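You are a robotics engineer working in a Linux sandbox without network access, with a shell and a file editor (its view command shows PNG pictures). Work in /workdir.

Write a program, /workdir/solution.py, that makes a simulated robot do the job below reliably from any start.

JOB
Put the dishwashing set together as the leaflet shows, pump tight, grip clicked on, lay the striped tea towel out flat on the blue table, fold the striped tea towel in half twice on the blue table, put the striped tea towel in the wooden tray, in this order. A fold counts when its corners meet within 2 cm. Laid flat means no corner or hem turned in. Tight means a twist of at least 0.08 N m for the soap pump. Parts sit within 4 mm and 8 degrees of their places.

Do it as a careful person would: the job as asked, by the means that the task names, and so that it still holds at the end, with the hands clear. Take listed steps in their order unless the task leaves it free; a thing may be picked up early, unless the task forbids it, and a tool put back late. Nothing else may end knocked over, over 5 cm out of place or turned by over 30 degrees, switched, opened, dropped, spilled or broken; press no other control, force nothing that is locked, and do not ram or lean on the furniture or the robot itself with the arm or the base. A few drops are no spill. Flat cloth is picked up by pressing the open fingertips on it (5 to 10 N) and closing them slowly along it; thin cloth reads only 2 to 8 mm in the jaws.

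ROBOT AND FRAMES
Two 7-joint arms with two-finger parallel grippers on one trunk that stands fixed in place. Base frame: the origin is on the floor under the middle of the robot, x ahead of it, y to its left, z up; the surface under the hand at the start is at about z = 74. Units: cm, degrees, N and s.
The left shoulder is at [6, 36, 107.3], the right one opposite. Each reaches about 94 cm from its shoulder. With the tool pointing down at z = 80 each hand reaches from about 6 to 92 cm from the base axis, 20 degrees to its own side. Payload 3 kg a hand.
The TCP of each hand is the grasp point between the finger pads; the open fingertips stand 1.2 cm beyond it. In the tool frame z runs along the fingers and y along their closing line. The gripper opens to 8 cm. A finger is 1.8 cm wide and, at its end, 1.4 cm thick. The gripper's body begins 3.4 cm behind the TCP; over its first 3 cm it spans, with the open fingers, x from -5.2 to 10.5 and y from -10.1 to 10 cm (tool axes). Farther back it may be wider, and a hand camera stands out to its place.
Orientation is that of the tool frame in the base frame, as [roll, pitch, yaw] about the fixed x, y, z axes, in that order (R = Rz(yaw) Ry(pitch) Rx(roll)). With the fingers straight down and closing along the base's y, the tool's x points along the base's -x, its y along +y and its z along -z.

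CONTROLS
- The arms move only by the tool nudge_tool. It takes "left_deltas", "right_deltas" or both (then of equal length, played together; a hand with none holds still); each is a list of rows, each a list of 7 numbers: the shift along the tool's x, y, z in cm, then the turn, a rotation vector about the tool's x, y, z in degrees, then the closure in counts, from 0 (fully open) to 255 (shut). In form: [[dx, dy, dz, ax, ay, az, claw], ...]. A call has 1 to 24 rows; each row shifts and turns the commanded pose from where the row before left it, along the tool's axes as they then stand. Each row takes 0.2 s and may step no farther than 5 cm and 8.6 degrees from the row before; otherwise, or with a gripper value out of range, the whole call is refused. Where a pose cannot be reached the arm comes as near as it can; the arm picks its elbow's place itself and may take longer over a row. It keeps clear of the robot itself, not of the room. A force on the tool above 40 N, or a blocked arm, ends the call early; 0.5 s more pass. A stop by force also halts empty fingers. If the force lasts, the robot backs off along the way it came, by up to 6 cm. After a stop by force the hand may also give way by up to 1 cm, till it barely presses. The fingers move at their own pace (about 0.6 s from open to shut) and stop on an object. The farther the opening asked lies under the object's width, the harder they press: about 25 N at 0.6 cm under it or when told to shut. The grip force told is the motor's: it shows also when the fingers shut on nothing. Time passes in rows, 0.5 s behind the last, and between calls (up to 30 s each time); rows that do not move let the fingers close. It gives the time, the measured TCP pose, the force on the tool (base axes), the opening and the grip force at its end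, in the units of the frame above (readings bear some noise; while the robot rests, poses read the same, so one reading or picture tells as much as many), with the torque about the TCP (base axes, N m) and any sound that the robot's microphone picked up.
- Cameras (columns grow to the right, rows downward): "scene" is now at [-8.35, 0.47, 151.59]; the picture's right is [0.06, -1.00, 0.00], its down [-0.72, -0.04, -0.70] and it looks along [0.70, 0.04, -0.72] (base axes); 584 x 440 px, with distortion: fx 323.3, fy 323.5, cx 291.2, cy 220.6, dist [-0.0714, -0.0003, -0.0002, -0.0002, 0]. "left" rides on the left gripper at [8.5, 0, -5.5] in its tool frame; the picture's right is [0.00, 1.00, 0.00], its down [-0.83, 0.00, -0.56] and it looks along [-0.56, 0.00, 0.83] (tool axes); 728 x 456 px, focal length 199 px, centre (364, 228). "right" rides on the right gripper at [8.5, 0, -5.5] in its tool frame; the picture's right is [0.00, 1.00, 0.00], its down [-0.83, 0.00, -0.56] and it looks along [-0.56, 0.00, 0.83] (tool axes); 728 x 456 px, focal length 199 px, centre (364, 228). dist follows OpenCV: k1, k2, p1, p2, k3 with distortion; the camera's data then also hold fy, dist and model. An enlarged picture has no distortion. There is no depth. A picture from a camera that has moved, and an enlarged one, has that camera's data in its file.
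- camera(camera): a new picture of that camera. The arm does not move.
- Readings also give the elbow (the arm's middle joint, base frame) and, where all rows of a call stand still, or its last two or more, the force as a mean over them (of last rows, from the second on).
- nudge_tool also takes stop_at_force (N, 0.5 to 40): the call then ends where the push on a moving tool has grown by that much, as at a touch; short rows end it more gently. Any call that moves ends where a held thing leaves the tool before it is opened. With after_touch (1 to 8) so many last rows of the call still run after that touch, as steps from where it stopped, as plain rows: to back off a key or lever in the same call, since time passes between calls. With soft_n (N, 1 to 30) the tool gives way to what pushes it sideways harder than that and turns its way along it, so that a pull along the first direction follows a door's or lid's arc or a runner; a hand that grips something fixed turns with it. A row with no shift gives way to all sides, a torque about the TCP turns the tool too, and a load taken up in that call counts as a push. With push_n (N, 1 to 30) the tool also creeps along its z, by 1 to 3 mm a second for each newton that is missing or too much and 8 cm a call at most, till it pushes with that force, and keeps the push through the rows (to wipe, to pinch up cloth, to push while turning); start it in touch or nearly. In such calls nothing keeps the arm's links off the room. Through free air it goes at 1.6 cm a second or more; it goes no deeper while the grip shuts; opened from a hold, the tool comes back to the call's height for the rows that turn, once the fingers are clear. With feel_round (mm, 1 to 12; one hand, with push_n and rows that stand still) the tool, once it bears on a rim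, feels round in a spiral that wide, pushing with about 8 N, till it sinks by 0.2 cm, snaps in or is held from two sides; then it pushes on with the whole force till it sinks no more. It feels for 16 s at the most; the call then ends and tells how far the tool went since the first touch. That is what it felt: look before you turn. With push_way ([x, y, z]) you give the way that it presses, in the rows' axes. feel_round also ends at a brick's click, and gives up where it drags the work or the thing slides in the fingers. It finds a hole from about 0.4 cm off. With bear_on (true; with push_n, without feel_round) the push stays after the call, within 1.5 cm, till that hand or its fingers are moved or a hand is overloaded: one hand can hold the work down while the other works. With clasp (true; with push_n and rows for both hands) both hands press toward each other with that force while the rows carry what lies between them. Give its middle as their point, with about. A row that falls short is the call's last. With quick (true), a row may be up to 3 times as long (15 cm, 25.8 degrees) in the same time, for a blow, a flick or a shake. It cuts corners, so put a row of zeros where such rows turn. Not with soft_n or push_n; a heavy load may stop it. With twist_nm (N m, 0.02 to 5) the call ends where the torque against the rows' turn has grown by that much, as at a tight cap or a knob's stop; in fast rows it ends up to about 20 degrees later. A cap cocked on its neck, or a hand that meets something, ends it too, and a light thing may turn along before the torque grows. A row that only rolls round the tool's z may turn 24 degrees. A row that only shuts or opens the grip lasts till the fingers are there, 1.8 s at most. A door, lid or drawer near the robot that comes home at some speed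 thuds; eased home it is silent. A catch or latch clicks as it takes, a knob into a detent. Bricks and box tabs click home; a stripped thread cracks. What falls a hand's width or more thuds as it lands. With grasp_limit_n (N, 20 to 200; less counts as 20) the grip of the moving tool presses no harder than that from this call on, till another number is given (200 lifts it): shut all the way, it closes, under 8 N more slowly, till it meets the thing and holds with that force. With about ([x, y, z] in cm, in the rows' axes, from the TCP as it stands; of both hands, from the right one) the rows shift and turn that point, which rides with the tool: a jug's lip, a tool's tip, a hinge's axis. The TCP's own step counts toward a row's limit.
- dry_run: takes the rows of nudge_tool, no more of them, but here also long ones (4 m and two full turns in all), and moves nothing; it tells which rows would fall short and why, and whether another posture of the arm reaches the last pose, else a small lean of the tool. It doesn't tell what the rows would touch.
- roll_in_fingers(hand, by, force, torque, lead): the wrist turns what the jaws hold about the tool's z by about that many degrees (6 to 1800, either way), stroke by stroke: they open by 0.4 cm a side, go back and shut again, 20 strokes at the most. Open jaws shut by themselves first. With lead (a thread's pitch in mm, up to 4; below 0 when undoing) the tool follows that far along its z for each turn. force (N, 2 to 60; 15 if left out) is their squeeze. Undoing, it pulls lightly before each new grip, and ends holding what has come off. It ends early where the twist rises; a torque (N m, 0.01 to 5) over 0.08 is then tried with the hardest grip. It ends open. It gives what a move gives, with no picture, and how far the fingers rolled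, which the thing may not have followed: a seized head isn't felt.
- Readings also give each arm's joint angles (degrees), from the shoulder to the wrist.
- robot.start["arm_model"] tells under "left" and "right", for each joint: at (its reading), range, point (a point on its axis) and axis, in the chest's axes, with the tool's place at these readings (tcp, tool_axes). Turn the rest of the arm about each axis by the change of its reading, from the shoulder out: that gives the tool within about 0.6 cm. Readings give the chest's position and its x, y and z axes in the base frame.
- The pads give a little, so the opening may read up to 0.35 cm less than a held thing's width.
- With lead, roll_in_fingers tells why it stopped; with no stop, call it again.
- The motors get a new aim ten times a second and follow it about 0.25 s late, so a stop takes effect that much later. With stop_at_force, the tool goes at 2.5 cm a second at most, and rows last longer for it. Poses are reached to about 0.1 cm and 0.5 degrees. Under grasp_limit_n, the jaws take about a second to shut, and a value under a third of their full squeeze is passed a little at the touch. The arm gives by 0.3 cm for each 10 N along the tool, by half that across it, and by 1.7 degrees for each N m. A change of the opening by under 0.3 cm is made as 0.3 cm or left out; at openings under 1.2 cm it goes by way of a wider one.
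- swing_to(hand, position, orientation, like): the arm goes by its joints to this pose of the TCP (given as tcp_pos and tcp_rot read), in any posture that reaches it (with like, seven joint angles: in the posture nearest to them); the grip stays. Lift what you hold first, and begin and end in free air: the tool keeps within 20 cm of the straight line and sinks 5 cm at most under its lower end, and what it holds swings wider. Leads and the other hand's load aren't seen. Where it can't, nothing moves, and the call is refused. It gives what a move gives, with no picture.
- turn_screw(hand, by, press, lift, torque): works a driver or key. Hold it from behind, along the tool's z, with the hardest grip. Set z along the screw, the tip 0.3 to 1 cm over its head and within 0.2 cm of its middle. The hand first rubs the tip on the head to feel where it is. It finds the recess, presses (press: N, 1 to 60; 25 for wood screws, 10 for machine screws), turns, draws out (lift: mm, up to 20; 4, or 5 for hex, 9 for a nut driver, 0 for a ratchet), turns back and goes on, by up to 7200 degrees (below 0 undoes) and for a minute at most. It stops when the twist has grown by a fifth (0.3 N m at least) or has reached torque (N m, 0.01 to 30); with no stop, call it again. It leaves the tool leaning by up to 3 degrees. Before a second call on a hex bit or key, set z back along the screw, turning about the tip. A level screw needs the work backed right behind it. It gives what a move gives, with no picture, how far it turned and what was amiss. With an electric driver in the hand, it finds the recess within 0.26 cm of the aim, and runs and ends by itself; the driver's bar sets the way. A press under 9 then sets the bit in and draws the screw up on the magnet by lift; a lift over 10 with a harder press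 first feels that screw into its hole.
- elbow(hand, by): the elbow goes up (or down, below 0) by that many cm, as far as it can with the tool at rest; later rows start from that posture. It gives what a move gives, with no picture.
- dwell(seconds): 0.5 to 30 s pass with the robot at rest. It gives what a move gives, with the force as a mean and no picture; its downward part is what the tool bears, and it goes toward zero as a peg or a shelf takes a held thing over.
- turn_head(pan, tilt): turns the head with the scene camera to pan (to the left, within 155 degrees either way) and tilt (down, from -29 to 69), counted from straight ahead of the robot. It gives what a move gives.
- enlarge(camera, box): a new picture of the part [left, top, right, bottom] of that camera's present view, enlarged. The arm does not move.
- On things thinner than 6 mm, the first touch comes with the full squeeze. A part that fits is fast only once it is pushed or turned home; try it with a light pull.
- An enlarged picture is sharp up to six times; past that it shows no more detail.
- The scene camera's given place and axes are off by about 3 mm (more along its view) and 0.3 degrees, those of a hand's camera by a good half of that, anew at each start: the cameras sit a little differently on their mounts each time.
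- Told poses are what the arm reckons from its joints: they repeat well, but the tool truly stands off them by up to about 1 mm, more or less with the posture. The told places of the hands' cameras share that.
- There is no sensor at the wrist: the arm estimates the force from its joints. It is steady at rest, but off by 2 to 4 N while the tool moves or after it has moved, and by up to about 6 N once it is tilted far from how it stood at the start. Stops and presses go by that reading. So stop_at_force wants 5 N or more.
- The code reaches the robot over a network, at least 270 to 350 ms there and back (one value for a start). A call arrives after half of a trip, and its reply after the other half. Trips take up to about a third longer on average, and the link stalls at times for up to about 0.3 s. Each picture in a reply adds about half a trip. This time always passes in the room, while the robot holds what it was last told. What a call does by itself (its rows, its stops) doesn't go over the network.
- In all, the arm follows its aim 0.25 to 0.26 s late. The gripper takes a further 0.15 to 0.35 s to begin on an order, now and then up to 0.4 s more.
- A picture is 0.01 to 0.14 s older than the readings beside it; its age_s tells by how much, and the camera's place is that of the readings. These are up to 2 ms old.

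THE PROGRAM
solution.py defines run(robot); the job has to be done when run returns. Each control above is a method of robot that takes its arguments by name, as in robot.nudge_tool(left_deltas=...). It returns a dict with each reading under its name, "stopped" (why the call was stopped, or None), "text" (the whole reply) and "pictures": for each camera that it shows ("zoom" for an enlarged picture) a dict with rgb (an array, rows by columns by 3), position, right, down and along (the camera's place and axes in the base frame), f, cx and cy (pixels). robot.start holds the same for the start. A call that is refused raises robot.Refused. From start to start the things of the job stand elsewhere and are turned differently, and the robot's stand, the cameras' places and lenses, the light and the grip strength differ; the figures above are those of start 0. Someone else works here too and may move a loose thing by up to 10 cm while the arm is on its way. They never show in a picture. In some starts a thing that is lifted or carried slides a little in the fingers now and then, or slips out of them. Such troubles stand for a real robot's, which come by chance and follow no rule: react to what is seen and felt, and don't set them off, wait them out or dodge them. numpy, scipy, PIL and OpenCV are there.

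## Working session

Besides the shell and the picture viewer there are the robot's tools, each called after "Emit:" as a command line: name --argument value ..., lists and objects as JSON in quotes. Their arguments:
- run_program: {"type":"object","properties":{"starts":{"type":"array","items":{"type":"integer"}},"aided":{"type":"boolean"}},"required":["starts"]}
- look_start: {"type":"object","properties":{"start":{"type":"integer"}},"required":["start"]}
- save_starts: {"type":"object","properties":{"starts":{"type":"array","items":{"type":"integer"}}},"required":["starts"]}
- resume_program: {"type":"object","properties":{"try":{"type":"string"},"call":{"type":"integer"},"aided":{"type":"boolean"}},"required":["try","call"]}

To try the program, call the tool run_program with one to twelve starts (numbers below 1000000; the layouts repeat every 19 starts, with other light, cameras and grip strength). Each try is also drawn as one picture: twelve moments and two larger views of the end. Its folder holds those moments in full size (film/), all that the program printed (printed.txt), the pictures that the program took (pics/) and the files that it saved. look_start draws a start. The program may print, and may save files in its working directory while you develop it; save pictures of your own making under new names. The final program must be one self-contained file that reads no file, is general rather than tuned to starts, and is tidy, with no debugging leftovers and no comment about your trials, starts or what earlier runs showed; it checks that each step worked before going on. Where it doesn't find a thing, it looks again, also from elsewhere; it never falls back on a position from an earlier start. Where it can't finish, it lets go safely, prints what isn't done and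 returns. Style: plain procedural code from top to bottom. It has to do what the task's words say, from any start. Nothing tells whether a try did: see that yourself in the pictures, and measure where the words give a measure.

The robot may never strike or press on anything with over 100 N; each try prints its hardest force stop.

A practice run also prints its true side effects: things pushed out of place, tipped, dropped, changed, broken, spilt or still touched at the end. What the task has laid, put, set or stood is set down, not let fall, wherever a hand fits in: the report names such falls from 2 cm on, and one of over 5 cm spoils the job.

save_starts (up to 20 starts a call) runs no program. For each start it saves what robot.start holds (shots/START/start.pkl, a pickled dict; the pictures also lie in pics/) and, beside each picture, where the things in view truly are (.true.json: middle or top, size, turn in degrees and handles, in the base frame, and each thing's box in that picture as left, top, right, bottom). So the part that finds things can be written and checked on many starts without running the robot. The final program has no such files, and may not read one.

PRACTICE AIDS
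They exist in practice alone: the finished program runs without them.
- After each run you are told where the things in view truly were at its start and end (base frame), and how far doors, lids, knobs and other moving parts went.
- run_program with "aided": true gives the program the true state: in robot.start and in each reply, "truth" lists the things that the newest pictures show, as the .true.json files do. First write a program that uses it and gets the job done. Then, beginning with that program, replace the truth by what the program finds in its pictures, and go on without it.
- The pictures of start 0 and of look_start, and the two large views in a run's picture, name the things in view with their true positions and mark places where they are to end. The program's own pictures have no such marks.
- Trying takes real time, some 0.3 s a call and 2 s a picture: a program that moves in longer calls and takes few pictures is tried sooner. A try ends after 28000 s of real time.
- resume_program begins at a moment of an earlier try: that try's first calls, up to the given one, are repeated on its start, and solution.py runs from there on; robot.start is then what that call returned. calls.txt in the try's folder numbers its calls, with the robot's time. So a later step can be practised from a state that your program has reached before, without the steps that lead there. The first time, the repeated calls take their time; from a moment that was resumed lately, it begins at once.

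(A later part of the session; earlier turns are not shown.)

```bash
cd /workdir && cat src/k_fold.py && cat dev/e21.py && cat var.sh mk.sh sn.sh
```

```text
# ---------------------------------------------------------------- folding the towel and putting it away

ROUNDS = 24
UNDER_HALF_LEAD = 0.4


def short_ends(corners):
    """The middles of the towel's two ends: the left one, then the right one."""
    return np.array(sorted([(corners[1] + corners[2]) / 2, (corners[3] + corners[0]) / 2], key=lambda end: -end[1]))


def drape(pinches, size, end, way):
    """The hands' poses that fold the towel at the pinches.

    They lift it till its halves hang back to back, and lay it down by drawing it along the way to the end.
    It comes down at a low slope, so that its hems are swept behind it.
    """
    middle = np.mean([pinch.pose[:2, 3] for pinch in pinches.values()], axis=0)
    hanging = (size - pinches["right"].width) / 2
    turned = turn(z=wrap(heading(way) - heading(pinches["right"].pose[:2, 1]), 180))
    stops = [(hanging + 8.5, hanging + 3), (hanging - 1.5, hanging - 2.5), (3, 2.5), (0, 1)]
    moves = [shift(z=hanging + 3)] + [shift(*end - short * way, height) @ turned @ shift(*-middle) for short, height in stops]
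    return [{hand: leaning(hand, move @ pinch.pose) for hand, pinch in pinches.items()} for move in moves]


def fold(options, size, end, way):
    """Folds the towel with the first of the offered pinches with which the arms can follow."""
    def shortfall(pinches):
        stops = drape(pinches, size, end, way)
        return trial_shortfall([stops[0], {hand: pinch.pose for hand, pinch in pinches.items()}, *stops])

    for hand in OTHER:
        stand_back(hand)
    options = [pinches for pinches in options if all(pinches.values())]
    if not options:
        raise Setback("the hands cannot get at the towel")
    pinches = min(options, key=shortfall)
    take_hold(pinches)
    for goals in drape(pinches, size, end, way):
        carry_cloth(goals, step=2.0)
    release(*pinches, wipe=(pinches["right"].width / 2 + 1.5) * way)


def fold_across(corners):
    """Lays the flat towel's ends on each other, with the crease to the right. The nearer hand may lean out of the way."""
    way = np.array([0, -1])
    near, far = sorted(corners.reshape(2, 2, 2).mean(1) - UNDER_HALF_LEAD * way, key=lambda edge: edge[0])
    line = unit(far - near)
    across = np.array([-line[1], line[0]])
    options = [{hand: plan_pinch(hand, far - 1.4 * line, across, line, 6),
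                OTHER[hand]: plan_pinch(OTHER[hand], near + 1.5 * line, across, line, 6, best_tilt=tilt)}
               for tilt in (0, 12, 24, 36) for hand in sorted(OTHER, key=lambda hand: abs(SHOULDERS[hand][1] - far[1]))]
    fold(options, LENGTH, spot(WIDTH / 2 + 4, 11)[:2], way)


def fold_along(corners):
    """Lays the once folded towel's long edges on each other, and leaves it beside the tray."""
    way = np.array([1, 0])
    left, right = short_ends(corners) - UNDER_HALF_LEAD * way
    line = unit(right - left)
    across = np.array([-line[1], line[0]])
    pinches = {"left": plan_pinch("left", left + 2 * line, across, -line, 7), "right": plan_pinch("right", right - 2 * line, across, line, 7)}
    fold([pinches], WIDTH, np.array([world["things"]["tray"][0, 3] + 4.2, spot(0, LENGTH / 4 + 7)[1]]), way)


def see_tray():
    """Notes where the tray is now."""
    stand_back("left")
    for offset in ((0, 0), (-6, 8), (6, -8)):
        x, y = middle_of("tray")[:2] + offset
        if find([look_down("right", x, y, 34)], "tray", around((x, y), 14)):
            return
    raise Setback("the tray was not found")


def put_in_tray(corners):
    """Takes the folded towel by its closed end and draws it over the rim into the tray."""
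    stand_back("left")
    other, end = short_ends(corners)
    inward = unit(other - end)
    pinch = pinch_at_edge("right", end + 1.5 * inward, inward, np.array([-1, 0]), 5)
    take_hold({"right": pinch})
    tray, trailing = world["things"]["tray"], np.linalg.norm(other - tool("right")[:2, 3])
    way = np.sign(-tray[1, 1]) * tray[:2, 1]
    facing = shift(*-tool("right")[:2, 3]) @ raised(tool("right"), TOUCHING - tool("right")[2, 3])
    for along, height in ((-15.5, 9), (-7, 9), (trailing - 12, 4), (trailing - 9.8, 1.5)):
        goal = shift(*tray[:2, 3] + along * way, height) @ turn(z=wrap(heading(way) - heading(-inward))) @ facing
        carry_cloth({"right": leaning("right", goal)}, step=1.5)
    press_along({"right": (0, 0, 0)}, [0] * 4, 5)
    press_along({"right": (0, -0.6 * pinch.slide, 0)}, np.linspace(0, 0.6 * pinch.width, 7)[1:], 5)
    release("right")


def lies_in_tray(chart):
    tray = world["things"]["tray"]
    return (np.abs((rim_points(chart) - tray[:2, 3]) @ tray[:2, :2]) < [14.3, 10.8]).all()


def do_towel(done):
    """Looks at the towel again and again, and each time takes the next step from how it lies. Notes the steps done."""
    world["towel"] = np.zeros((0, 3))
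    tried, unsure = 0, True
    for _ in range(ROUNDS):
        try:
            if unsure or tried >= 2:
                unsure = False
                see_tray()
            chart, tips = see_towel("right" if tried == 3 else "left", 0.2 + 0.4 * tried)
            corners = flat_corners(chart, tips)
            if tried >= 2 and lies_folded(chart, WIDTH / 2):
                done.add("fold")
                if lies_in_tray(chart):
                    done.add("tray")
                    return
                tried = 3
                put_in_tray(oblong(chart))
            elif tried >= 1 and lies_folded(chart, WIDTH):
                tried = 2
                fold_along(oblong(chart))
            elif corners is not None:
                done.add("flat")
                tried = 1
                fold_across(corners)
            else:
                done -= {"flat", "fold"}
                tried = 0
                if not lay_by_edge(chart, tips):
                    open_out(chart, tips)
        except Setback as setback:
            note("SETBACK", setback)
            unsure = True
            if holding:
                release(*holding)
def pic(n,h='left'):
    v=look(h); cv2.imwrite('snap9%02d.jpg'%n,cv2.resize(v['rgb'][:,:,::-1],(480,300),interpolation=cv2.INTER_AREA)); return v
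def side_shot(n,c,r=9):
    v=look('scene',np.array(c),r); cv2.imwrite('snap9%02d.jpg'%n,cv2.resize(v['rgb'][:,:,::-1],(400,300),interpolation=cv2.INTER_AREA))
def spread_of():
    c=np.array(tr('striped tea towel')[0]['own_corners']); return 'MAXD %.2f'%max(np.linalg.norm(a-b) for a in c for b in c)
def turned(pose,angle): return shift(*pose[:3,3])@turn(z=angle)@shift(*-pose[:3,3])@pose
def glide(goals,widths,**o):
    rows={h+'_deltas':[[*row[:6],claw_for(w)] for row,w in zip(rows_for(h,between(h,tool(h),g,count=len(widths))),widths)] for h,g in goals.items()}
    state['claw'].update(dict.fromkeys(goals,claw_for(widths[-1])))
    return command('nudge_tool',**rows,grasp_limit_n=200,**o)['stopped']
def level(pose,h): return raised(pose,tool(h)[2,3]-pose[2,3])
def graze(poses,gap=0.02):
    for h,p in poses.items():
        state['claw'][h]=0; travel(h,raised(p,5))
    move_both({h:raised(p,1) for h,p in poses.items()},step=2.0)
    for h,p in poses.items():
        s=move(h,raised(p,-0.6),step=0.15,stop_at_force=6); st('touch '+(s or '')[:30],h); z=tool(h)[2,3]
        move(h,raised(tool(h),gap)); st('eased',h)
def carry(Q,dx,h,dy=0,step=2.5):
    carry_cloth({k:leaning(k,shift(dx,dy,h)@p) for k,p in Q.items()},step=step); say('  at',h,fmt(tool('left')[:3,3],1),fmt(state['reading']['left_contact_force'],1),tow())
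def ufold(s=2.2,slide=2.2,force=5,top=36,cheat=True):
    o=oblong(see_towel()[0]); f=world['table'][0][0]; say('oblong',fmt(o,1))
    for h in OTHER: stand_back(h)
    tips={'left':min(o,key=lambda p:p[0]-p[1])+[0.2,-0.2],'right':min(o,key=lambda p:p[0]+p[1])+[0.2,0.2]}; S={'left':-1,'right':1}
    ids=np.argsort(own()[:,0])[2:]; dy=spot(0,10)[1]-tips['right'][1]
    P={}; Q={}
    for h in tips:
        d=unit(np.array([1.,S[h]])); e=turn(z=S[h]*50)[:2,0]
        P[h]=plan_pinch(h,tips[h]+s*d,np.array([-e[1],e[0]]),-e,8,best_tilt=-9); say(h,fmt(pose_numbers(h,P[h].pose),1))
        Q[h]=turned(shift(*slide*d)@P[h].pose,S[h]*18)
    holding.update(P); graze({h:p.pose for h,p in P.items()}); pic(0); t=state['reading']['t']
    st_=glide({h:level(Q[h],h) for h in P},np.linspace(8,0,15)[1:]); st('slid',*P)
    glide({h:tool(h) for h in P},[0])
    say('shut',st_,state['reading']['t']-t,opening('left'),opening('right'),state['reading']['left_contact_force'],tow())
    pic(1); d0=Q['left'][0,3]-f
    carry(Q,0,10); carry(Q,-4.5-d0,top,dy); side_shot(2,[f-3,-12,90],22); carry(Q,-4-d0,20,dy); carry(Q,10-d0,12,dy); carry(Q,27-d0,8,dy); side_shot(3,[f+15,-12,78],20)
    carry(Q,22-d0,10,dy); carry(Q,15-d0,9,dy)
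    for k,h in enumerate(P): cv2.imwrite('lower_%s.png'%h,pic(4+k,h)['rgb'][:,:,::-1])
    c=own(); low=c[ids].mean(0); d=low-tips['left']; say('offset',fmt(d))
    carry(Q,d[0],3,d[1],step=1.5); carry(Q,d[0],0.7,d[1],step=1.5); pic(6)
    glide({h:shift(*d,0.7)@P[h].pose for h in P},np.linspace(0,8,11)[1:]); glide({h:tool(h) for h in P},[8]); say('open',tow()); pic(7)
    holding.clear(); move_both({h:raised(tool(h),10) for h in P},step=2); say(spread_of(),tow())
    return see_towel()[0]
def to_tray(chart,s=2.6,force=5):
    o=oblong(chart); say('oblong',fmt(o,1),fmt(sides_of(o),1)); k=np.argmax(o[:,0]-o[:,1]); C=o[k]
    d=unit(unit(o[k-1]-C)+unit(o[(k+1)%4]-C)); stand_back('left')
    p=plan_pinch('right',C+s*d,np.array([-d[1],d[0]]),-d,8); say(fmt(pose_numbers('right',p.pose),1))
    holding['right']=p; graze({'right':p.pose}); pic(10,'right')
    Q=shift(*2*d)@p.pose; glide({'right':level(Q,'right')},np.linspace(8,0,15)[1:]); glide({'right':tool('right')},[0]); say('shut',opening('right'),tow()); pic(11,'right')
    base=shift(*-Q[:2,3])@Q; h0=heading(C-o[k-2])
    for n,(depth,width,height,hd) in enumerate(((22,9,2,-45),(32,2,4,-41),(34,-8,4.5,-60),(27,-14,4.5,-93),(19,-15,3.5,-125),(11.4,-16.1,2.0,-145))):
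        carry_cloth({'right':leaning('right',shift(*spot(depth,width)[:2],height)@turn(z=hd-h0)@base)},step=1.5)
        say('  at',depth,width,'heading %.0f'%heading(tool('right')[:2,3]-own().mean(0)),spread_of(),tow())
        if n in(1,2,3,5): side_shot(12+n,spot(22,-3),26)
    glide({'right':raised(tool('right'),-0.8)},[0,0]); glide({'right':tool('right')},[4.5]); holding.clear()
    move_both({'right':raised(tool('right'),10)},step=2); say(spread_of(),tow()); see_towel('right',1.2); say(tr('striped tea towel'),tr('wooden tray'))
def first_fold(lead=0.1):
    global UNDER_HALF_LEAD
    UNDER_HALF_LEAD=lead; chart,tips=see_towel(); fold_across(flat_corners(chart,tips))
def run(robot):
    setup(robot,[0.06,-0.03,-0.42]); world['things']['leaflet']=shift(80,23,74); SNAP.clear(); world['towel']=np.zeros((0,3))
    VARIANT()
def flip(s=2.3,slide=1.8,reach=10.8,high=3.0,wipe=3.0,pitch=0,twist=0):
    o=oblong(see_towel()[0]); f=world['table'][0][0]; say('oblong',fmt(o,1))
    for h in OTHER: stand_back(h)
    tips={'left':max(o,key=lambda p:p[0]+p[1])+[-0.4,-0.2],'right':max(o,key=lambda p:p[0]-p[1])+[-0.4,0.2]}; S={'left':-1,'right':1}
    xf=o[:,0].mean(); P={}; Q={}
    for h in tips:
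        d=unit(np.array([-1.,S[h]])); e=turn(z=S[h]*130)[:2,0]
        P[h]=plan_pinch(h,tips[h]+s*d,np.array([-e[1],e[0]]),-e,8); say(h,fmt(pose_numbers(h,P[h].pose),1),P[h].camera_out)
        Q[h]=turned(shift(*slide*d)@P[h].pose,-S[h]*twist)
    holding.update(P); graze({h:p.pose for h,p in P.items()}); t=state['reading']['t']
    st_=glide({h:level(Q[h],h) for h in P},np.linspace(8,0,15)[1:]); glide({h:tool(h) for h in P},[0]); st('shut',*P)
    x0=Q['left'][0,3]; say('radius',x0-xf)
    def at(x,hh,share,dy=0): return {h:shift(xf+x-x0,-S[h]*dy,hh)@shift(*Q[h][:3,3])@turn(y=-pitch*share)@shift(*-Q[h][:3,3])@Q[h] for h in P}
    for x,hh,share in ((9,5,0.1),(2,8,0.5),(-reach,high,1)):
        carry_cloth(at(x,hh,share),step=1.5); say('  at',x,hh,fmt(tool('left')[:3,3],1),fmt(state['reading']['left_contact_force'],1),tow())
        pass
    side_shot(1,[xf-8,-12,76],16); pic(2); pic(3,'right')
    glide(at(-reach,high,1),[2.5]); say('open',tow()); pic(4)
    glide(at(-reach-wipe/2,1.5,1),[2.5]*6); say('wiped',tow()); pic(5); side_shot(6,[xf-8,-12,76],16)
    glide(at(-reach-wipe,1.2,1),[2.5]*6); say('wiped',tow()); pic(7)
    holding.clear(); move_both({h:raised(tool(h),10) for h in P},step=2); say(spread_of(),tow())
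    return see_towel()[0]
def rel():
    c=np.array(tr('striped tea towel')[0]['own_corners']); return 'rel '+' '.join(fmt(q-c[0],1) for q in c[1:])+' '+spread_of()
def flip2(s=2.3,slide=1.8,reach=4.4,high=3.0,wipe=8.0,pitch=0,twist=40,gap=5,out=1.0,low=3.0):
    o=oblong(see_towel()[0]); f=world['table'][0][0]; say('oblong',fmt(o,1))
    for h in OTHER: stand_back(h)
    tips={'left':max(o,key=lambda p:p[0]+p[1])+[-0.4,-0.2],'right':max(o,key=lambda p:p[0]-p[1])+[-0.4,0.2]}; S={'left':-1,'right':1}
    xf=o[:,0].mean(); P={}; Q={}
    for h in tips:
        d=unit(np.array([-1.,S[h]])); e=turn(z=S[h]*130)[:2,0]
        P[h]=plan_pinch(h,tips[h]+s*d,np.array([-e[1],e[0]]),-e,8); say(h,fmt(pose_numbers(h,P[h].pose),1),P[h].camera_out)
        Q[h]=shift(*slide*d)@P[h].pose
    holding.update(P); graze({h:p.pose for h,p in P.items()}); t=state['reading']['t']
    st_=glide({h:level(Q[h],h) for h in P},np.linspace(8,0,15)[1:]); glide({h:tool(h) for h in P},[0]); st('shut',*P)
    x0=Q['left'][0,3]; say('radius',x0-xf)
    def at(x,hh,share,dy=0): return {h:shift(xf+x-x0,-S[h]*dy,hh)@shift(*Q[h][:3,3])@turn(y=-pitch*share)@turn(z=-S[h]*twist*share)@shift(*-Q[h][:3,3])@Q[h] for h in P}
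    for x,hh,share in ((9,5,0.4),(2,8,0.8),(-reach,high,1)):
        carry_cloth(at(x,hh,share),step=1.5); say('  at',x,hh,fmt(tool('left')[:3,3],1),fmt(state['reading']['left_contact_force'],1),tow())
    side_shot(1,[xf-8,-12,76],16); pic(2); pic(3,'right')
    glide(at(-reach-gap/2,high,1,out/2),np.linspace(0,gap,4)[1:]); say('open',tow()); pic(4)
    glide(at(-reach-gap/2-wipe/2,low,1,out),[gap]*4); say('wiped',tow()); pic(5); pic(6,'right')
    glide(at(-reach-gap/2-wipe,low,1,out),[gap]*4); say('wiped',tow()); pic(7)
    holding.clear(); move_both({h:raised(tool(h),10) for h in P},step=2); say(rel(),tow())
    return see_towel()[0]
#!/bin/bash
# var.sh EXPERIMENT 'python statement'
cd /workdir; printf 'def VARIANT():\n    %s\n' "$2" > dev/_v.py; ./mk.sh a-k dev/aid.py dev/towel.py dev/x.py dev/$1.py dev/_v.py
#!/bin/bash
# usage: ./mk.sh abcde [extra files]
cd /workdir; p=$1; shift
cat $(ls src/[$p]_*.py) "$@" > solution.py && python -m py_compile solution.py && wc -l solution.py
#!/bin/bash
# sn.sh RUN [cols scale]: log + sheet of snaps and charts
cd /workdir; d=$(ls -d runs/$1_start* | head -1); cut -c1-250 $d/log.txt; rm -f v.png
python -c "
from tools import *
import glob
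sheet(sorted(glob.glob('$d/snap*.jpg'))+sorted(glob.glob('$d/chart*.jpg')),'v.png',${2:-3},${3:-1.0})"
```

```bash
cd /workdir && cat src/i_cloth.py src/j_spread.py
```

```text
# ---------------------------------------------------------------- seeing the towel

LENGTH, WIDTH = 45.0, 31.0
STRIPE_PERIOD, YELLOW_WIDTH = WIDTH / 8, 1.55
CELL = 0.2
CORNER_LIKE = 0.5

# The table from above, in cells from an origin: where the towel lies, and where it is yellow.
Chart = namedtuple("Chart", "origin cloth yellow")

# A tip of the towel's outline: how much it looks like a corner lying flat (0 to 1), the ways of its long and short
# edge, and whether its outermost stripe is yellow.
Tip = namedtuple("Tip", "place score long short yellow")


def cloth_coloured(view, pixels):
    _, red, blue = np.moveaxis(sample(view["shades"], pixels), -1, 0)
    return (red - blue > 0.19) & (np.abs(red - 0.12 + 0.2 * blue) < 0.1) & inside(view, pixels)


def chart_of(view, height=0.2):
    (front, back), (right, left) = world["table"]
    grid = floor_grid((front, back), (right, left), CELL) + [0, 0, height]
    pixels = project(view, grid)
    light, _, blue = np.moveaxis(sample(view["shades"], pixels), -1, 0)
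    hidden, tray = (sample(silhouette(view, things).astype(np.float32), pixels) > 0.5
                    for things in (bodies("tray") + view["blockers"], [(MODELS["tray"], world["things"]["tray"])]))
    cloth = cloth_coloured(view, pixels) & ~hidden
    yellow = ndimage.binary_opening(cloth & (blue < -0.72))
    cloth &= (ndimage.distance_transform_edt(~yellow) < 4.5 / CELL) & (~tray | (light > -0.4) | (blue < -0.6))
    labels, count = ndimage.label(ndimage.binary_opening(ndimage.binary_closing(cloth, iterations=2), iterations=2))
    largest = labels == 1 + np.bincount(labels[yellow], minlength=count + 2)[1:].argmax()
    cloth = ndimage.binary_fill_holes(ndimage.binary_closing(cloth) & ndimage.binary_dilation(largest, iterations=4))
    return Chart(np.array([front, right]), cloth, yellow & cloth)


def read(chart, layer, points):
    cells = np.rint((points - chart.origin) / CELL).astype(int)
    return layer[np.clip(cells[..., 0], 0, layer.shape[0] - 1), np.clip(cells[..., 1], 0, layer.shape[1] - 1)]


def cloth_points(chart):
    return chart.origin + CELL * np.argwhere(chart.cloth)


def rim_points(chart):
    contours = cv2.findContours(chart.cloth.astype(np.uint8), cv2.RETR_EXTERNAL, cv2.CHAIN_APPROX_NONE)[0]
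    return chart.origin + CELL * max(contours, key=cv2.contourArea)[:, 0, ::-1]


def patch(firsts, seconds):
    return np.stack(np.meshgrid(firsts, seconds), -1).reshape(-1, 2)


def as_corner(chart, place):
    """The corner that best matches the chart about this place."""
    places = place + patch(*[np.arange(-0.8, 0.9, 0.2)] * 2)
    axes = np.array([turn(z=angle)[:2, :2].T * [[1], [side]] for angle in range(0, 360, 5) for side in (1, -1)])
    along, off = np.arange(0.4, 4.2, 0.6), [-0.45, -1.0]
    inner = patch(along[::2], np.arange(0.35, 5.3, 0.45))

    def shown(layer, points):
        return read(chart, layer, places[:, None, None] + points @ axes)

    shape = (shown(chart.cloth, np.r_[patch(along, [0.35]), patch([0.35], along)]).mean(-1)
             * (1 - shown(chart.cloth, patch(along, off)).mean(-1)) * (1 - shown(chart.cloth, patch(off, along)).mean(-1)))
    yellow = shown(chart.yellow, inner)
    patterns = [(inner[:, 1] + lead) % STRIPE_PERIOD < YELLOW_WIDTH for lead in (YELLOW_WIDTH, 0)]
    scores = np.array([shape * (yellow[..., pattern].mean(-1) - yellow[..., ~pattern].mean(-1)) for pattern in patterns])
    colour, where, which = np.unravel_index(scores.argmax(), scores.shape)
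    return Tip(places[where], scores.max(), *axes[which], bool(colour))


def tips_of(chart):
    """The pointed places of the towel's outline, the best corners first."""
    rim = rim_points(chart)
    share = read(chart, ndimage.gaussian_filter(chart.cloth.astype(float), 1.5 / CELL), rim)
    pointed = (share == ndimage.minimum_filter1d(share, int(4 / CELL), mode="wrap")) & (share < 0.42)
    return sorted((as_corner(chart, place) for place in rim[pointed]), key=lambda tip: -tip.score)


def edge_run(chart, tip):
    """How far from the corner its long edge lies on top: so far its outermost stripe goes on unbroken."""
    steps = np.arange(1.5, LENGTH, 0.5)
    slope, bend = patch(np.arange(-0.25, 0.26, 0.02), np.arange(-0.012, 0.0121, 0.001)).T[..., None]
    points = tip.place + steps[:, None] * tip.long + (0.9 + slope * steps + bend * steps ** 2)[..., None] * tip.short
    same = read(chart, chart.yellow if tip.yellow else chart.cloth & ~chart.yellow, points)
    return 1.5 + 0.5 * np.cumprod(same[:, 1:] | same[:, :-1], axis=1).sum(1).max()


def leads_to(chart, tip, place):
    """Whether the tip is a corner whose long edge lies on top and runs to the place."""
    offset = place - tip.place
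    return (tip.score > CORNER_LIKE and LENGTH - 11 < np.linalg.norm(offset) < LENGTH + 2 and unit(offset) @ tip.long > 0.85
            and edge_run(chart, tip) > LENGTH / 2)


def oblong(chart):
    """The corners of the smallest rectangle round the towel, in turn, the first two on a side along the stripes."""
    corners = cv2.boxPoints(cv2.minAreaRect(rim_points(chart).astype(np.float32))).astype(float)
    points = cloth_points(chart)
    changes = [(read(chart, chart.yellow, points) != read(chart, chart.yellow, points + unit(corners[k + 1] - corners[k]))).mean()
               for k in (0, 1)]
    return np.roll(corners, -np.argmin(changes), axis=0)


def sides_of(corners):
    """The rectangle's size along and across the stripes."""
    return np.linalg.norm(np.diff(corners[:3], axis=0), axis=1)


def spans(chart, corners):
    """The towel's size at many places between the corners: along the first side, and across it."""
    sizes = []
    for first, second, third, fourth in (corners, np.roll(corners, -1, 0)):
        margin = 2 / np.linalg.norm(fourth - first)
        shares = np.linspace(margin, 1 - margin, 12)[:, None]
        starts, ends = first + shares * (fourth - first), second + shares * (third - second)
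        steps = np.arange(-4, np.linalg.norm(second - first) + 4, 0.1)[:, None, None]
        sizes.append(0.1 * read(chart, chart.cloth, starts + steps * unit(ends - starts)).sum(0))
    return sizes


def flat_corners(chart, tips):
    """The towel's own corners, in the order of oblong, if it lies flat with no corner or hem turned in; else None."""
    clear = [tip for tip in tips if tip.score > 0.75]
    if len(clear) < 4:
        return None
    clear = [min(clear, key=lambda tip: np.linalg.norm(tip.place - corner)) for corner in oblong(chart)]
    corners = np.array([tip.place for tip in clear])
    if sides_of(corners).min() < WIDTH / 2 or not clear[0].yellow == clear[1].yellow != clear[2].yellow == clear[3].yellow:
        return None
    lengths, widths = spans(chart, corners)
    note("flat", fmt(lengths, 1), fmt(widths, 1))
    return corners if lengths.min() > LENGTH - 1.6 and widths.min() > WIDTH - 1.4 else None


def lies_folded(chart, width):
    """Whether the towel is half as long as when flat and that wide, with its layers even."""
    corners = oblong(chart)
    lengths, widths = spans(chart, corners)
    note("folded", fmt(sides_of(corners), 1), fmt(lengths, 1), fmt(widths, 1))
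    excess = sides_of(corners) - [LENGTH / 2, width]
    return excess.max() < 2.5 and np.median(lengths) > LENGTH / 2 - 2.5 and np.median(widths) > width - 2# ---------------------------------------------------------------- handling cloth

INSET = 1.2
HALF_FINGER = 0.7
CORNER_PINCH = 5.0
TOUCHING = TABLE + 1.3
OTHER = {"left": "right", "right": "left"}
INWARD = {"left": -90.0, "right": 90.0}

# A pinch: the tool's pose and the opening as the fingertips touch, and how far the hand slides along its y while
# they close. At an edge it slides so that the inner finger stands still and the outer one draws the hem in.
Pinch = namedtuple("Pinch", "pose width slide camera_out")
holding = {}


def spot(depth, width, height=0.0):
    """The place so far behind the table's front edge, to the left of the tray's rim, and over the fingertips' touch."""
    return np.array([world["table"][0][0] + depth, world["tray rim"] + width, TOUCHING + height])


def in_range(hand, pose):
    return 23 < arm_stretch(hand, pose) < 68


def leaning(hand, pose):
    """The pose, leaning from or to the shoulder as little as the arm needs to get there."""
    axis = np.cross([*unit(pose[:2, 3] - SHOULDERS[hand]), 0], [0, 0, 1])
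    poses = [shift(*pose[:3, 3]) @ turn(*lean * axis) @ shift(*-pose[:3, 3]) @ pose for lean in sorted(range(-30, 72, 2), key=abs)]
    return next((pose for pose in poses if in_range(hand, pose)), poses[-1])


def reaching(hand, position, yaw):
    """The pose with the fingers down and that yaw, as nearly as the arm can."""
    twist = wrist_turn(hand, pointing_down(position, yaw))
    return leaning(hand, pointing_down(position, yaw + np.clip(twist, -135, 135) - twist))


def hand_points(pose):
    shares = np.indices((5, 9, 4)).reshape(3, -1).T / [4, 8, 3]
    return apply(pose, np.concatenate([low + shares * np.subtract(high, low) for low, high in HAND_BOXES]))


def plan_pinch(hand, centre, closing, camera_side, width, slide=0.0, other=None, best_tilt=0.0):
    """A pinch about the centre with the fingers closing, and the hand sliding, that way; or None.

    The camera goes to its side if the wrist allows. The hand tilts as far as it has to for reach and for room.
    """
    points = obstacles() if other is None else np.r_[obstacles(), hand_points(other)]
    points = points[points[:, 2] > TABLE + 0.8]
    sides = sorted((1, -1), key=lambda side: side * (closing[1] * camera_side[0] - closing[0] * camera_side[1]))
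    for side in sides:
        for tilt in sorted(range(-18, 40, 3), key=lambda tilt: abs(tilt - best_tilt)):
            pose = pointing_down([*centre, TOUCHING], heading(side * closing) - 90, tilt)
            pose[:2, 3] -= 1.2 * pose[:2, 2]
            stops = pose, raised(pose, 5), pose @ shift(y=side * slide)
            if (abs(wrist_turn(hand, pose)) < 142 and all(in_range(hand, stop) for stop in stops)
                    and min(clearance(stop, HAND_BOXES, points) for stop in stops) > 1
                    and clearance(pose, finger_boxes(0, width), points) > 0.2):
                return Pinch(pose, width, side * slide, side == sides[0])
    return None


def pinch_at_edge(hand, outer, inward, camera_side, width, other=None):
    """The pinch in which the outer fingertip starts at that place and draws the cloth inward; or None."""
    return plan_pinch(hand, outer + (width / 2 + HALF_FINGER) * inward, inward, camera_side, width, width / 2, other)


def pinch_at_tip(hand, chart, tip, other=None):
    """The pinch that takes the towel by this tip, with both fingertips on cloth; or None."""
    if tip.score > CORNER_LIKE:
        outer, inward, away = tip.place + INSET * (tip.long + tip.short), tip.short, -tip.long
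    else:
        deep = chart.origin + CELL * np.argwhere(ndimage.binary_erosion(chart.cloth, iterations=int(1.8 / CELL)))
        distances = np.linalg.norm(deep - tip.place, axis=1)
        outer = deep[distances.argmin()]
        inward, away = unit(deep[distances < distances.min() + 7].mean(0) - outer), SHOULDERS[hand] - outer
    return pinch_at_edge(hand, outer, inward, away, CORNER_PINCH, other)


def move_both(goals, step=4.0, **options):
    """Moves the hands together, each to its goal. Gives why they stopped early, or None."""
    count = max(len(between(hand, tool(hand), goal, step)) for hand, goal in goals.items())
    return play({hand: between(hand, tool(hand), goal, count=count) for hand, goal in goals.items()}, **options)


def press_along(shifts, widths, force):
    """Presses on the cloth while each hand moves by its shift, in the tool's axes, and the fingers go through the widths.

    Gives why that stopped early, or None.
    """
    rows = {hand + "_deltas": [[*map(float, np.divide(offset, len(widths))), 0, 0, 0, claw_for(width)] for width in widths]
            for hand, offset in shifts.items()}
    state["claw"].update(dict.fromkeys(shifts, claw_for(widths[-1])))
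    return command("nudge_tool", **rows, push_n=force, grasp_limit_n=200)["stopped"]


def press_on(poses, width, force):
    """Brings the fingertips, that far apart, down on the cloth till they press with the force."""
    for hand, pose in poses.items():
        state["claw"][hand] = claw_for(width)
        travel(hand, raised(pose, 7))
    move_both({hand: raised(pose, 2) for hand, pose in poses.items()}, step=2.0)
    move_both({hand: raised(pose, 0.2) for hand, pose in poses.items()}, step=0.6, stop_at_force=6)
    for _ in range(3):
        press_along(dict.fromkeys(poses, (0, 0, 0)), [width] * 4, force)
        if min(state["reading"][hand + "_contact_force"][2] for hand in poses) > force - 2.5:
            break
    note("pressed", *poses)


def take_hold(pinches):
    """Presses the open fingertips on the cloth, closes them along it and lifts it a little.

    A pinch that has caught too little is smoothed out and made anew.
    """
    if not all(pinches.values()):
        raise Setback("the hands cannot get at the towel")
    holding.update(pinches)
    hands, width = list(pinches), max(pinch.width for pinch in pinches.values())
    for force in (8, 10, 10):
        for hand, pinch in pinches.items():
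            note("take", hand, fmt(pose_numbers(hand, pinch.pose), 1), pinch.slide, width)
        press_on({hand: pinch.pose for hand, pinch in pinches.items()}, width, force)
        if press_along({hand: (0, pinch.slide, 0) for hand, pinch in pinches.items()}, np.linspace(width, 0, 9)[1:], force):
            press_along(dict.fromkeys(pinches, (0, 0, 0)), [0] * 3, force)
        note("pinch", *pinches)
        pinches = {hand: pinch for hand, pinch in pinches.items() if opening(hand) < 0.15}
        if not pinches:
            return carry_cloth({hand: raised(tool(hand), 3) for hand in hands}, step=1.5)
        press_along({hand: (0, -0.8 * pinch.slide, 0) for hand, pinch in pinches.items()}, np.linspace(0, 0.8 * width, 6)[1:], 5)
        move_both({hand: raised(tool(hand), 4) for hand in pinches})
    raise Setback("the fingers got no good hold of the towel")


def carry_cloth(goals, step=4.0, **options):
    stopped = move_both(goals, step, **options)
    if any(opening(hand) < 0.1 for hand in goals) or (stopped and not options):
        raise Setback(f"the towel slipped or was held fast: {stopped}")


def yaw_of(hand):
    return pose_numbers(hand, tool(hand))[3]


def lifted(hand, height):
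    return reaching(hand, tool(hand)[:3, 3] + [0, 0, height], yaw_of(hand))


def release(*hands, wipe=(0, 0)):
    """Opens the fingers, moves them on by the wipe so that what they held falls that way, and lifts the hands."""
    for hand in hands:
        del holding[hand]
        state["claw"][hand] = claw_for(max(opening(hand), 3.5))
    play({hand: [tool(hand)] * 3 for hand in hands})
    if np.any(wipe):
        move_both({hand: shift(*wipe) @ tool(hand) for hand in hands}, step=1.0)
    move_both({hand: raised(tool(hand), 4) for hand in hands}, step=2.0)
    move_both({hand: lifted(hand, 8) for hand in hands})


def stand_back(hand):
    """Parks the hand, and untwists its arm."""
    pose = PARKED[hand]
    if np.linalg.norm(tool(hand)[:3, 3] - pose[:3, 3]) > 2:
        move(hand, lifted(hand, max(100 - tool(hand)[2, 3], 0)), pose)
    if abs(state["reading"][hand + "_joint angles"][2]) > 15:
        command("swing_to", hand=hand, position=pose[:3, 3].tolist(), like=UNTWISTED,
                orientation=Rotation.from_matrix(pose[:3, :3]).as_euler("xyz", degrees=True).tolist())


def see_towel(hand="left", height=0.2):
    """Looks down on the towel with that hand: the left over the towel's place, the right over the tray; then elsewhere."""
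    places = [("left", spot(17, 24)), ("right", spot(20, -11)), ("left", spot(17, 55)), ("right", spot(38, 10))]
    for hand, (x, y, _) in sorted(places, key=lambda place: place is not places[hand == "right"]):
        if hand in holding:
            continue
        if OTHER[hand] not in holding:
            stand_back(OTHER[hand])
        travel(hand, overhead(hand, x, y, 34))
        view = look(hand, [x, y, TABLE], 25)
        view["blockers"] += [(dict(solids=[box(*zip(*corners)) for corners in HAND_BOXES + finger_boxes(0, 1)]), tool(OTHER[hand]))]
        chart = chart_of(view, height)
        if chart.cloth.sum() * CELL ** 2 > 80:
            tips = tips_of(chart)
            note("chart", view, chart, tips)
            return chart, tips
    raise Setback("the towel was not seen")


# ---------------------------------------------------------------- laying the towel out

LEFT = LENGTH + 2.5
HANGING = WIDTH - INSET - HALF_FINGER - CORNER_PINCH


def string_out():
    """Lets the towel hang from the right hand, then draws it along the table, so that its lowest corner trails."""
    carry_cloth({"right": lifted("right", 28)})
    for width, height in ((38, 54), (38, 50), (16, 30), (-12, 8)):
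        carry_cloth({"right": reaching("right", spot(16, width, height), 60)}, step=3.0)


def side_by_side(depth, height, span):
    """The poses in which the hands hold the towel up along the table, the left one over its left edge."""
    poses = {}
    for hand, width in (("left", LEFT - INSET), ("right", LEFT - INSET - span)):
        yaw = INWARD[hand] if holding[hand].camera_out else -INWARD[hand]
        poses[hand] = reaching(hand, spot(depth, width, height), yaw)
    return poses


def stretch():
    """Lifts the towel by both pinches and draws it taut. Gives the span between the hands."""
    span = max(np.linalg.norm(tool("left")[:2, 3] - tool("right")[:2, 3]) - 4, 24)
    carry_cloth({hand: lifted(hand, 8) for hand in holding})
    carry_cloth(side_by_side(16, 38, span))
    carry_cloth(side_by_side(16, 38, np.hypot(LENGTH, WIDTH)), stop_at_force=6)
    span = np.linalg.norm(tool("left")[:3, 3] - tool("right")[:3, 3]) - 0.7
    note("span", span)
    carry_cloth(side_by_side(16, 38, span))
    return span


def lay_down(span, end):
    """Lays the hanging towel down by drawing it across the table, till the hands are at that depth."""
    way = np.sign(end - 16)
    carry_cloth(side_by_side(16 - 14 * way, HANGING + 2, span))
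    carry_cloth(side_by_side(16 + 11 * way, 4.5, span), step=2.5)
    carry_cloth(side_by_side(end, 4 + 0.7 * way, span), step=1.5)


def spread(span):
    """Lays the towel, held by a long edge, out flat.

    The held hem would end up tucked under. So it is let go past the table's front edge, where it falls open,
    and the towel is then drawn back under the fingertips.
    """
    lay_down(span, -0.5)
    release("left", "right")
    ends = {hand: plan_pinch(hand, spot(30, LEFT - width)[:2], np.array([0, 1]), np.array([-1, 0]), 6)
            for hand, width in (("left", 7), ("right", LENGTH - 7))}
    if not all(ends.values()):
        raise Setback("the hands have no room to draw the towel back")
    press_on({hand: shift(x=-12) @ end.pose for hand, end in ends.items()}, 6, 6)
    press_along({hand: 12 * end.pose[0, :3] for hand, end in ends.items()}, [6] * 15, 6)
    move_both({hand: raised(tool(hand), 8) for hand in ends}, step=2.0)


def take_first(hand, chart, tips):
    """Pinches the first of the tips that the hand can get at. Gives that tip."""
    other = tool(OTHER[hand]) if OTHER[hand] in holding else None
    for tip in tips:
        pinch = pinch_at_tip(hand, chart, tip, other)
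        if pinch:
            note("tip", fmt(tip.place, 1), "%.2f" % tip.score)
            if other is None:
                stand_back(OTHER[hand])
            take_hold({hand: pinch})
            return tip
    raise Setback(f"the {hand} hand cannot get at the towel")


def lay_by_edge(chart, tips):
    """If a long edge lies open from corner to corner, lays the towel anew by it. Gives whether one did."""
    edges = [(left, right) for left in tips for right in tips if left.place[1] > right.place[1] + 20 and left.yellow == right.yellow
             and leads_to(chart, left, right.place) and leads_to(chart, right, left.place)]
    for left, right in sorted(edges, key=lambda edge: -edge[0].score - edge[1].score):
        pinches = {"left": pinch_at_tip("left", chart, left), "right": pinch_at_tip("right", chart, right)}
        if all(pinches.values()):
            take_hold(pinches)
            spread(stretch())
            return True
    return False


def open_out(chart, tips):
    """Takes a corner, finds the other end of its long edge, and lays the towel out by both."""
    first = take_first("right", chart, sorted(tips, key=lambda tip: -tip.score - 0.004 * tip.place[1]))
    single = first.score > 0.7 and opening("right") < 0.36
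    string_out()
    way = -np.sign(np.linalg.det([first.long, first.short]))
    for attempt in range(3 if single else 0):
        chart, tips = see_towel()
        held = tool("right")[:2, 3]
        ends = sorted((tip for tip in tips if np.linalg.norm(tip.place - held) > 24),
                      key=lambda tip: -np.linalg.norm(tip.place - held) - 8 * tip.score - 50 * leads_to(chart, tip, held))
        take_first("left", chart, ends)
        span = stretch()
        if LENGTH - 6 < span < LENGTH - 0.5:
            return spread(span)
        lay_down(span, 16 + 12 * way * (-1) ** attempt)
        release("left")
    release("right")
```

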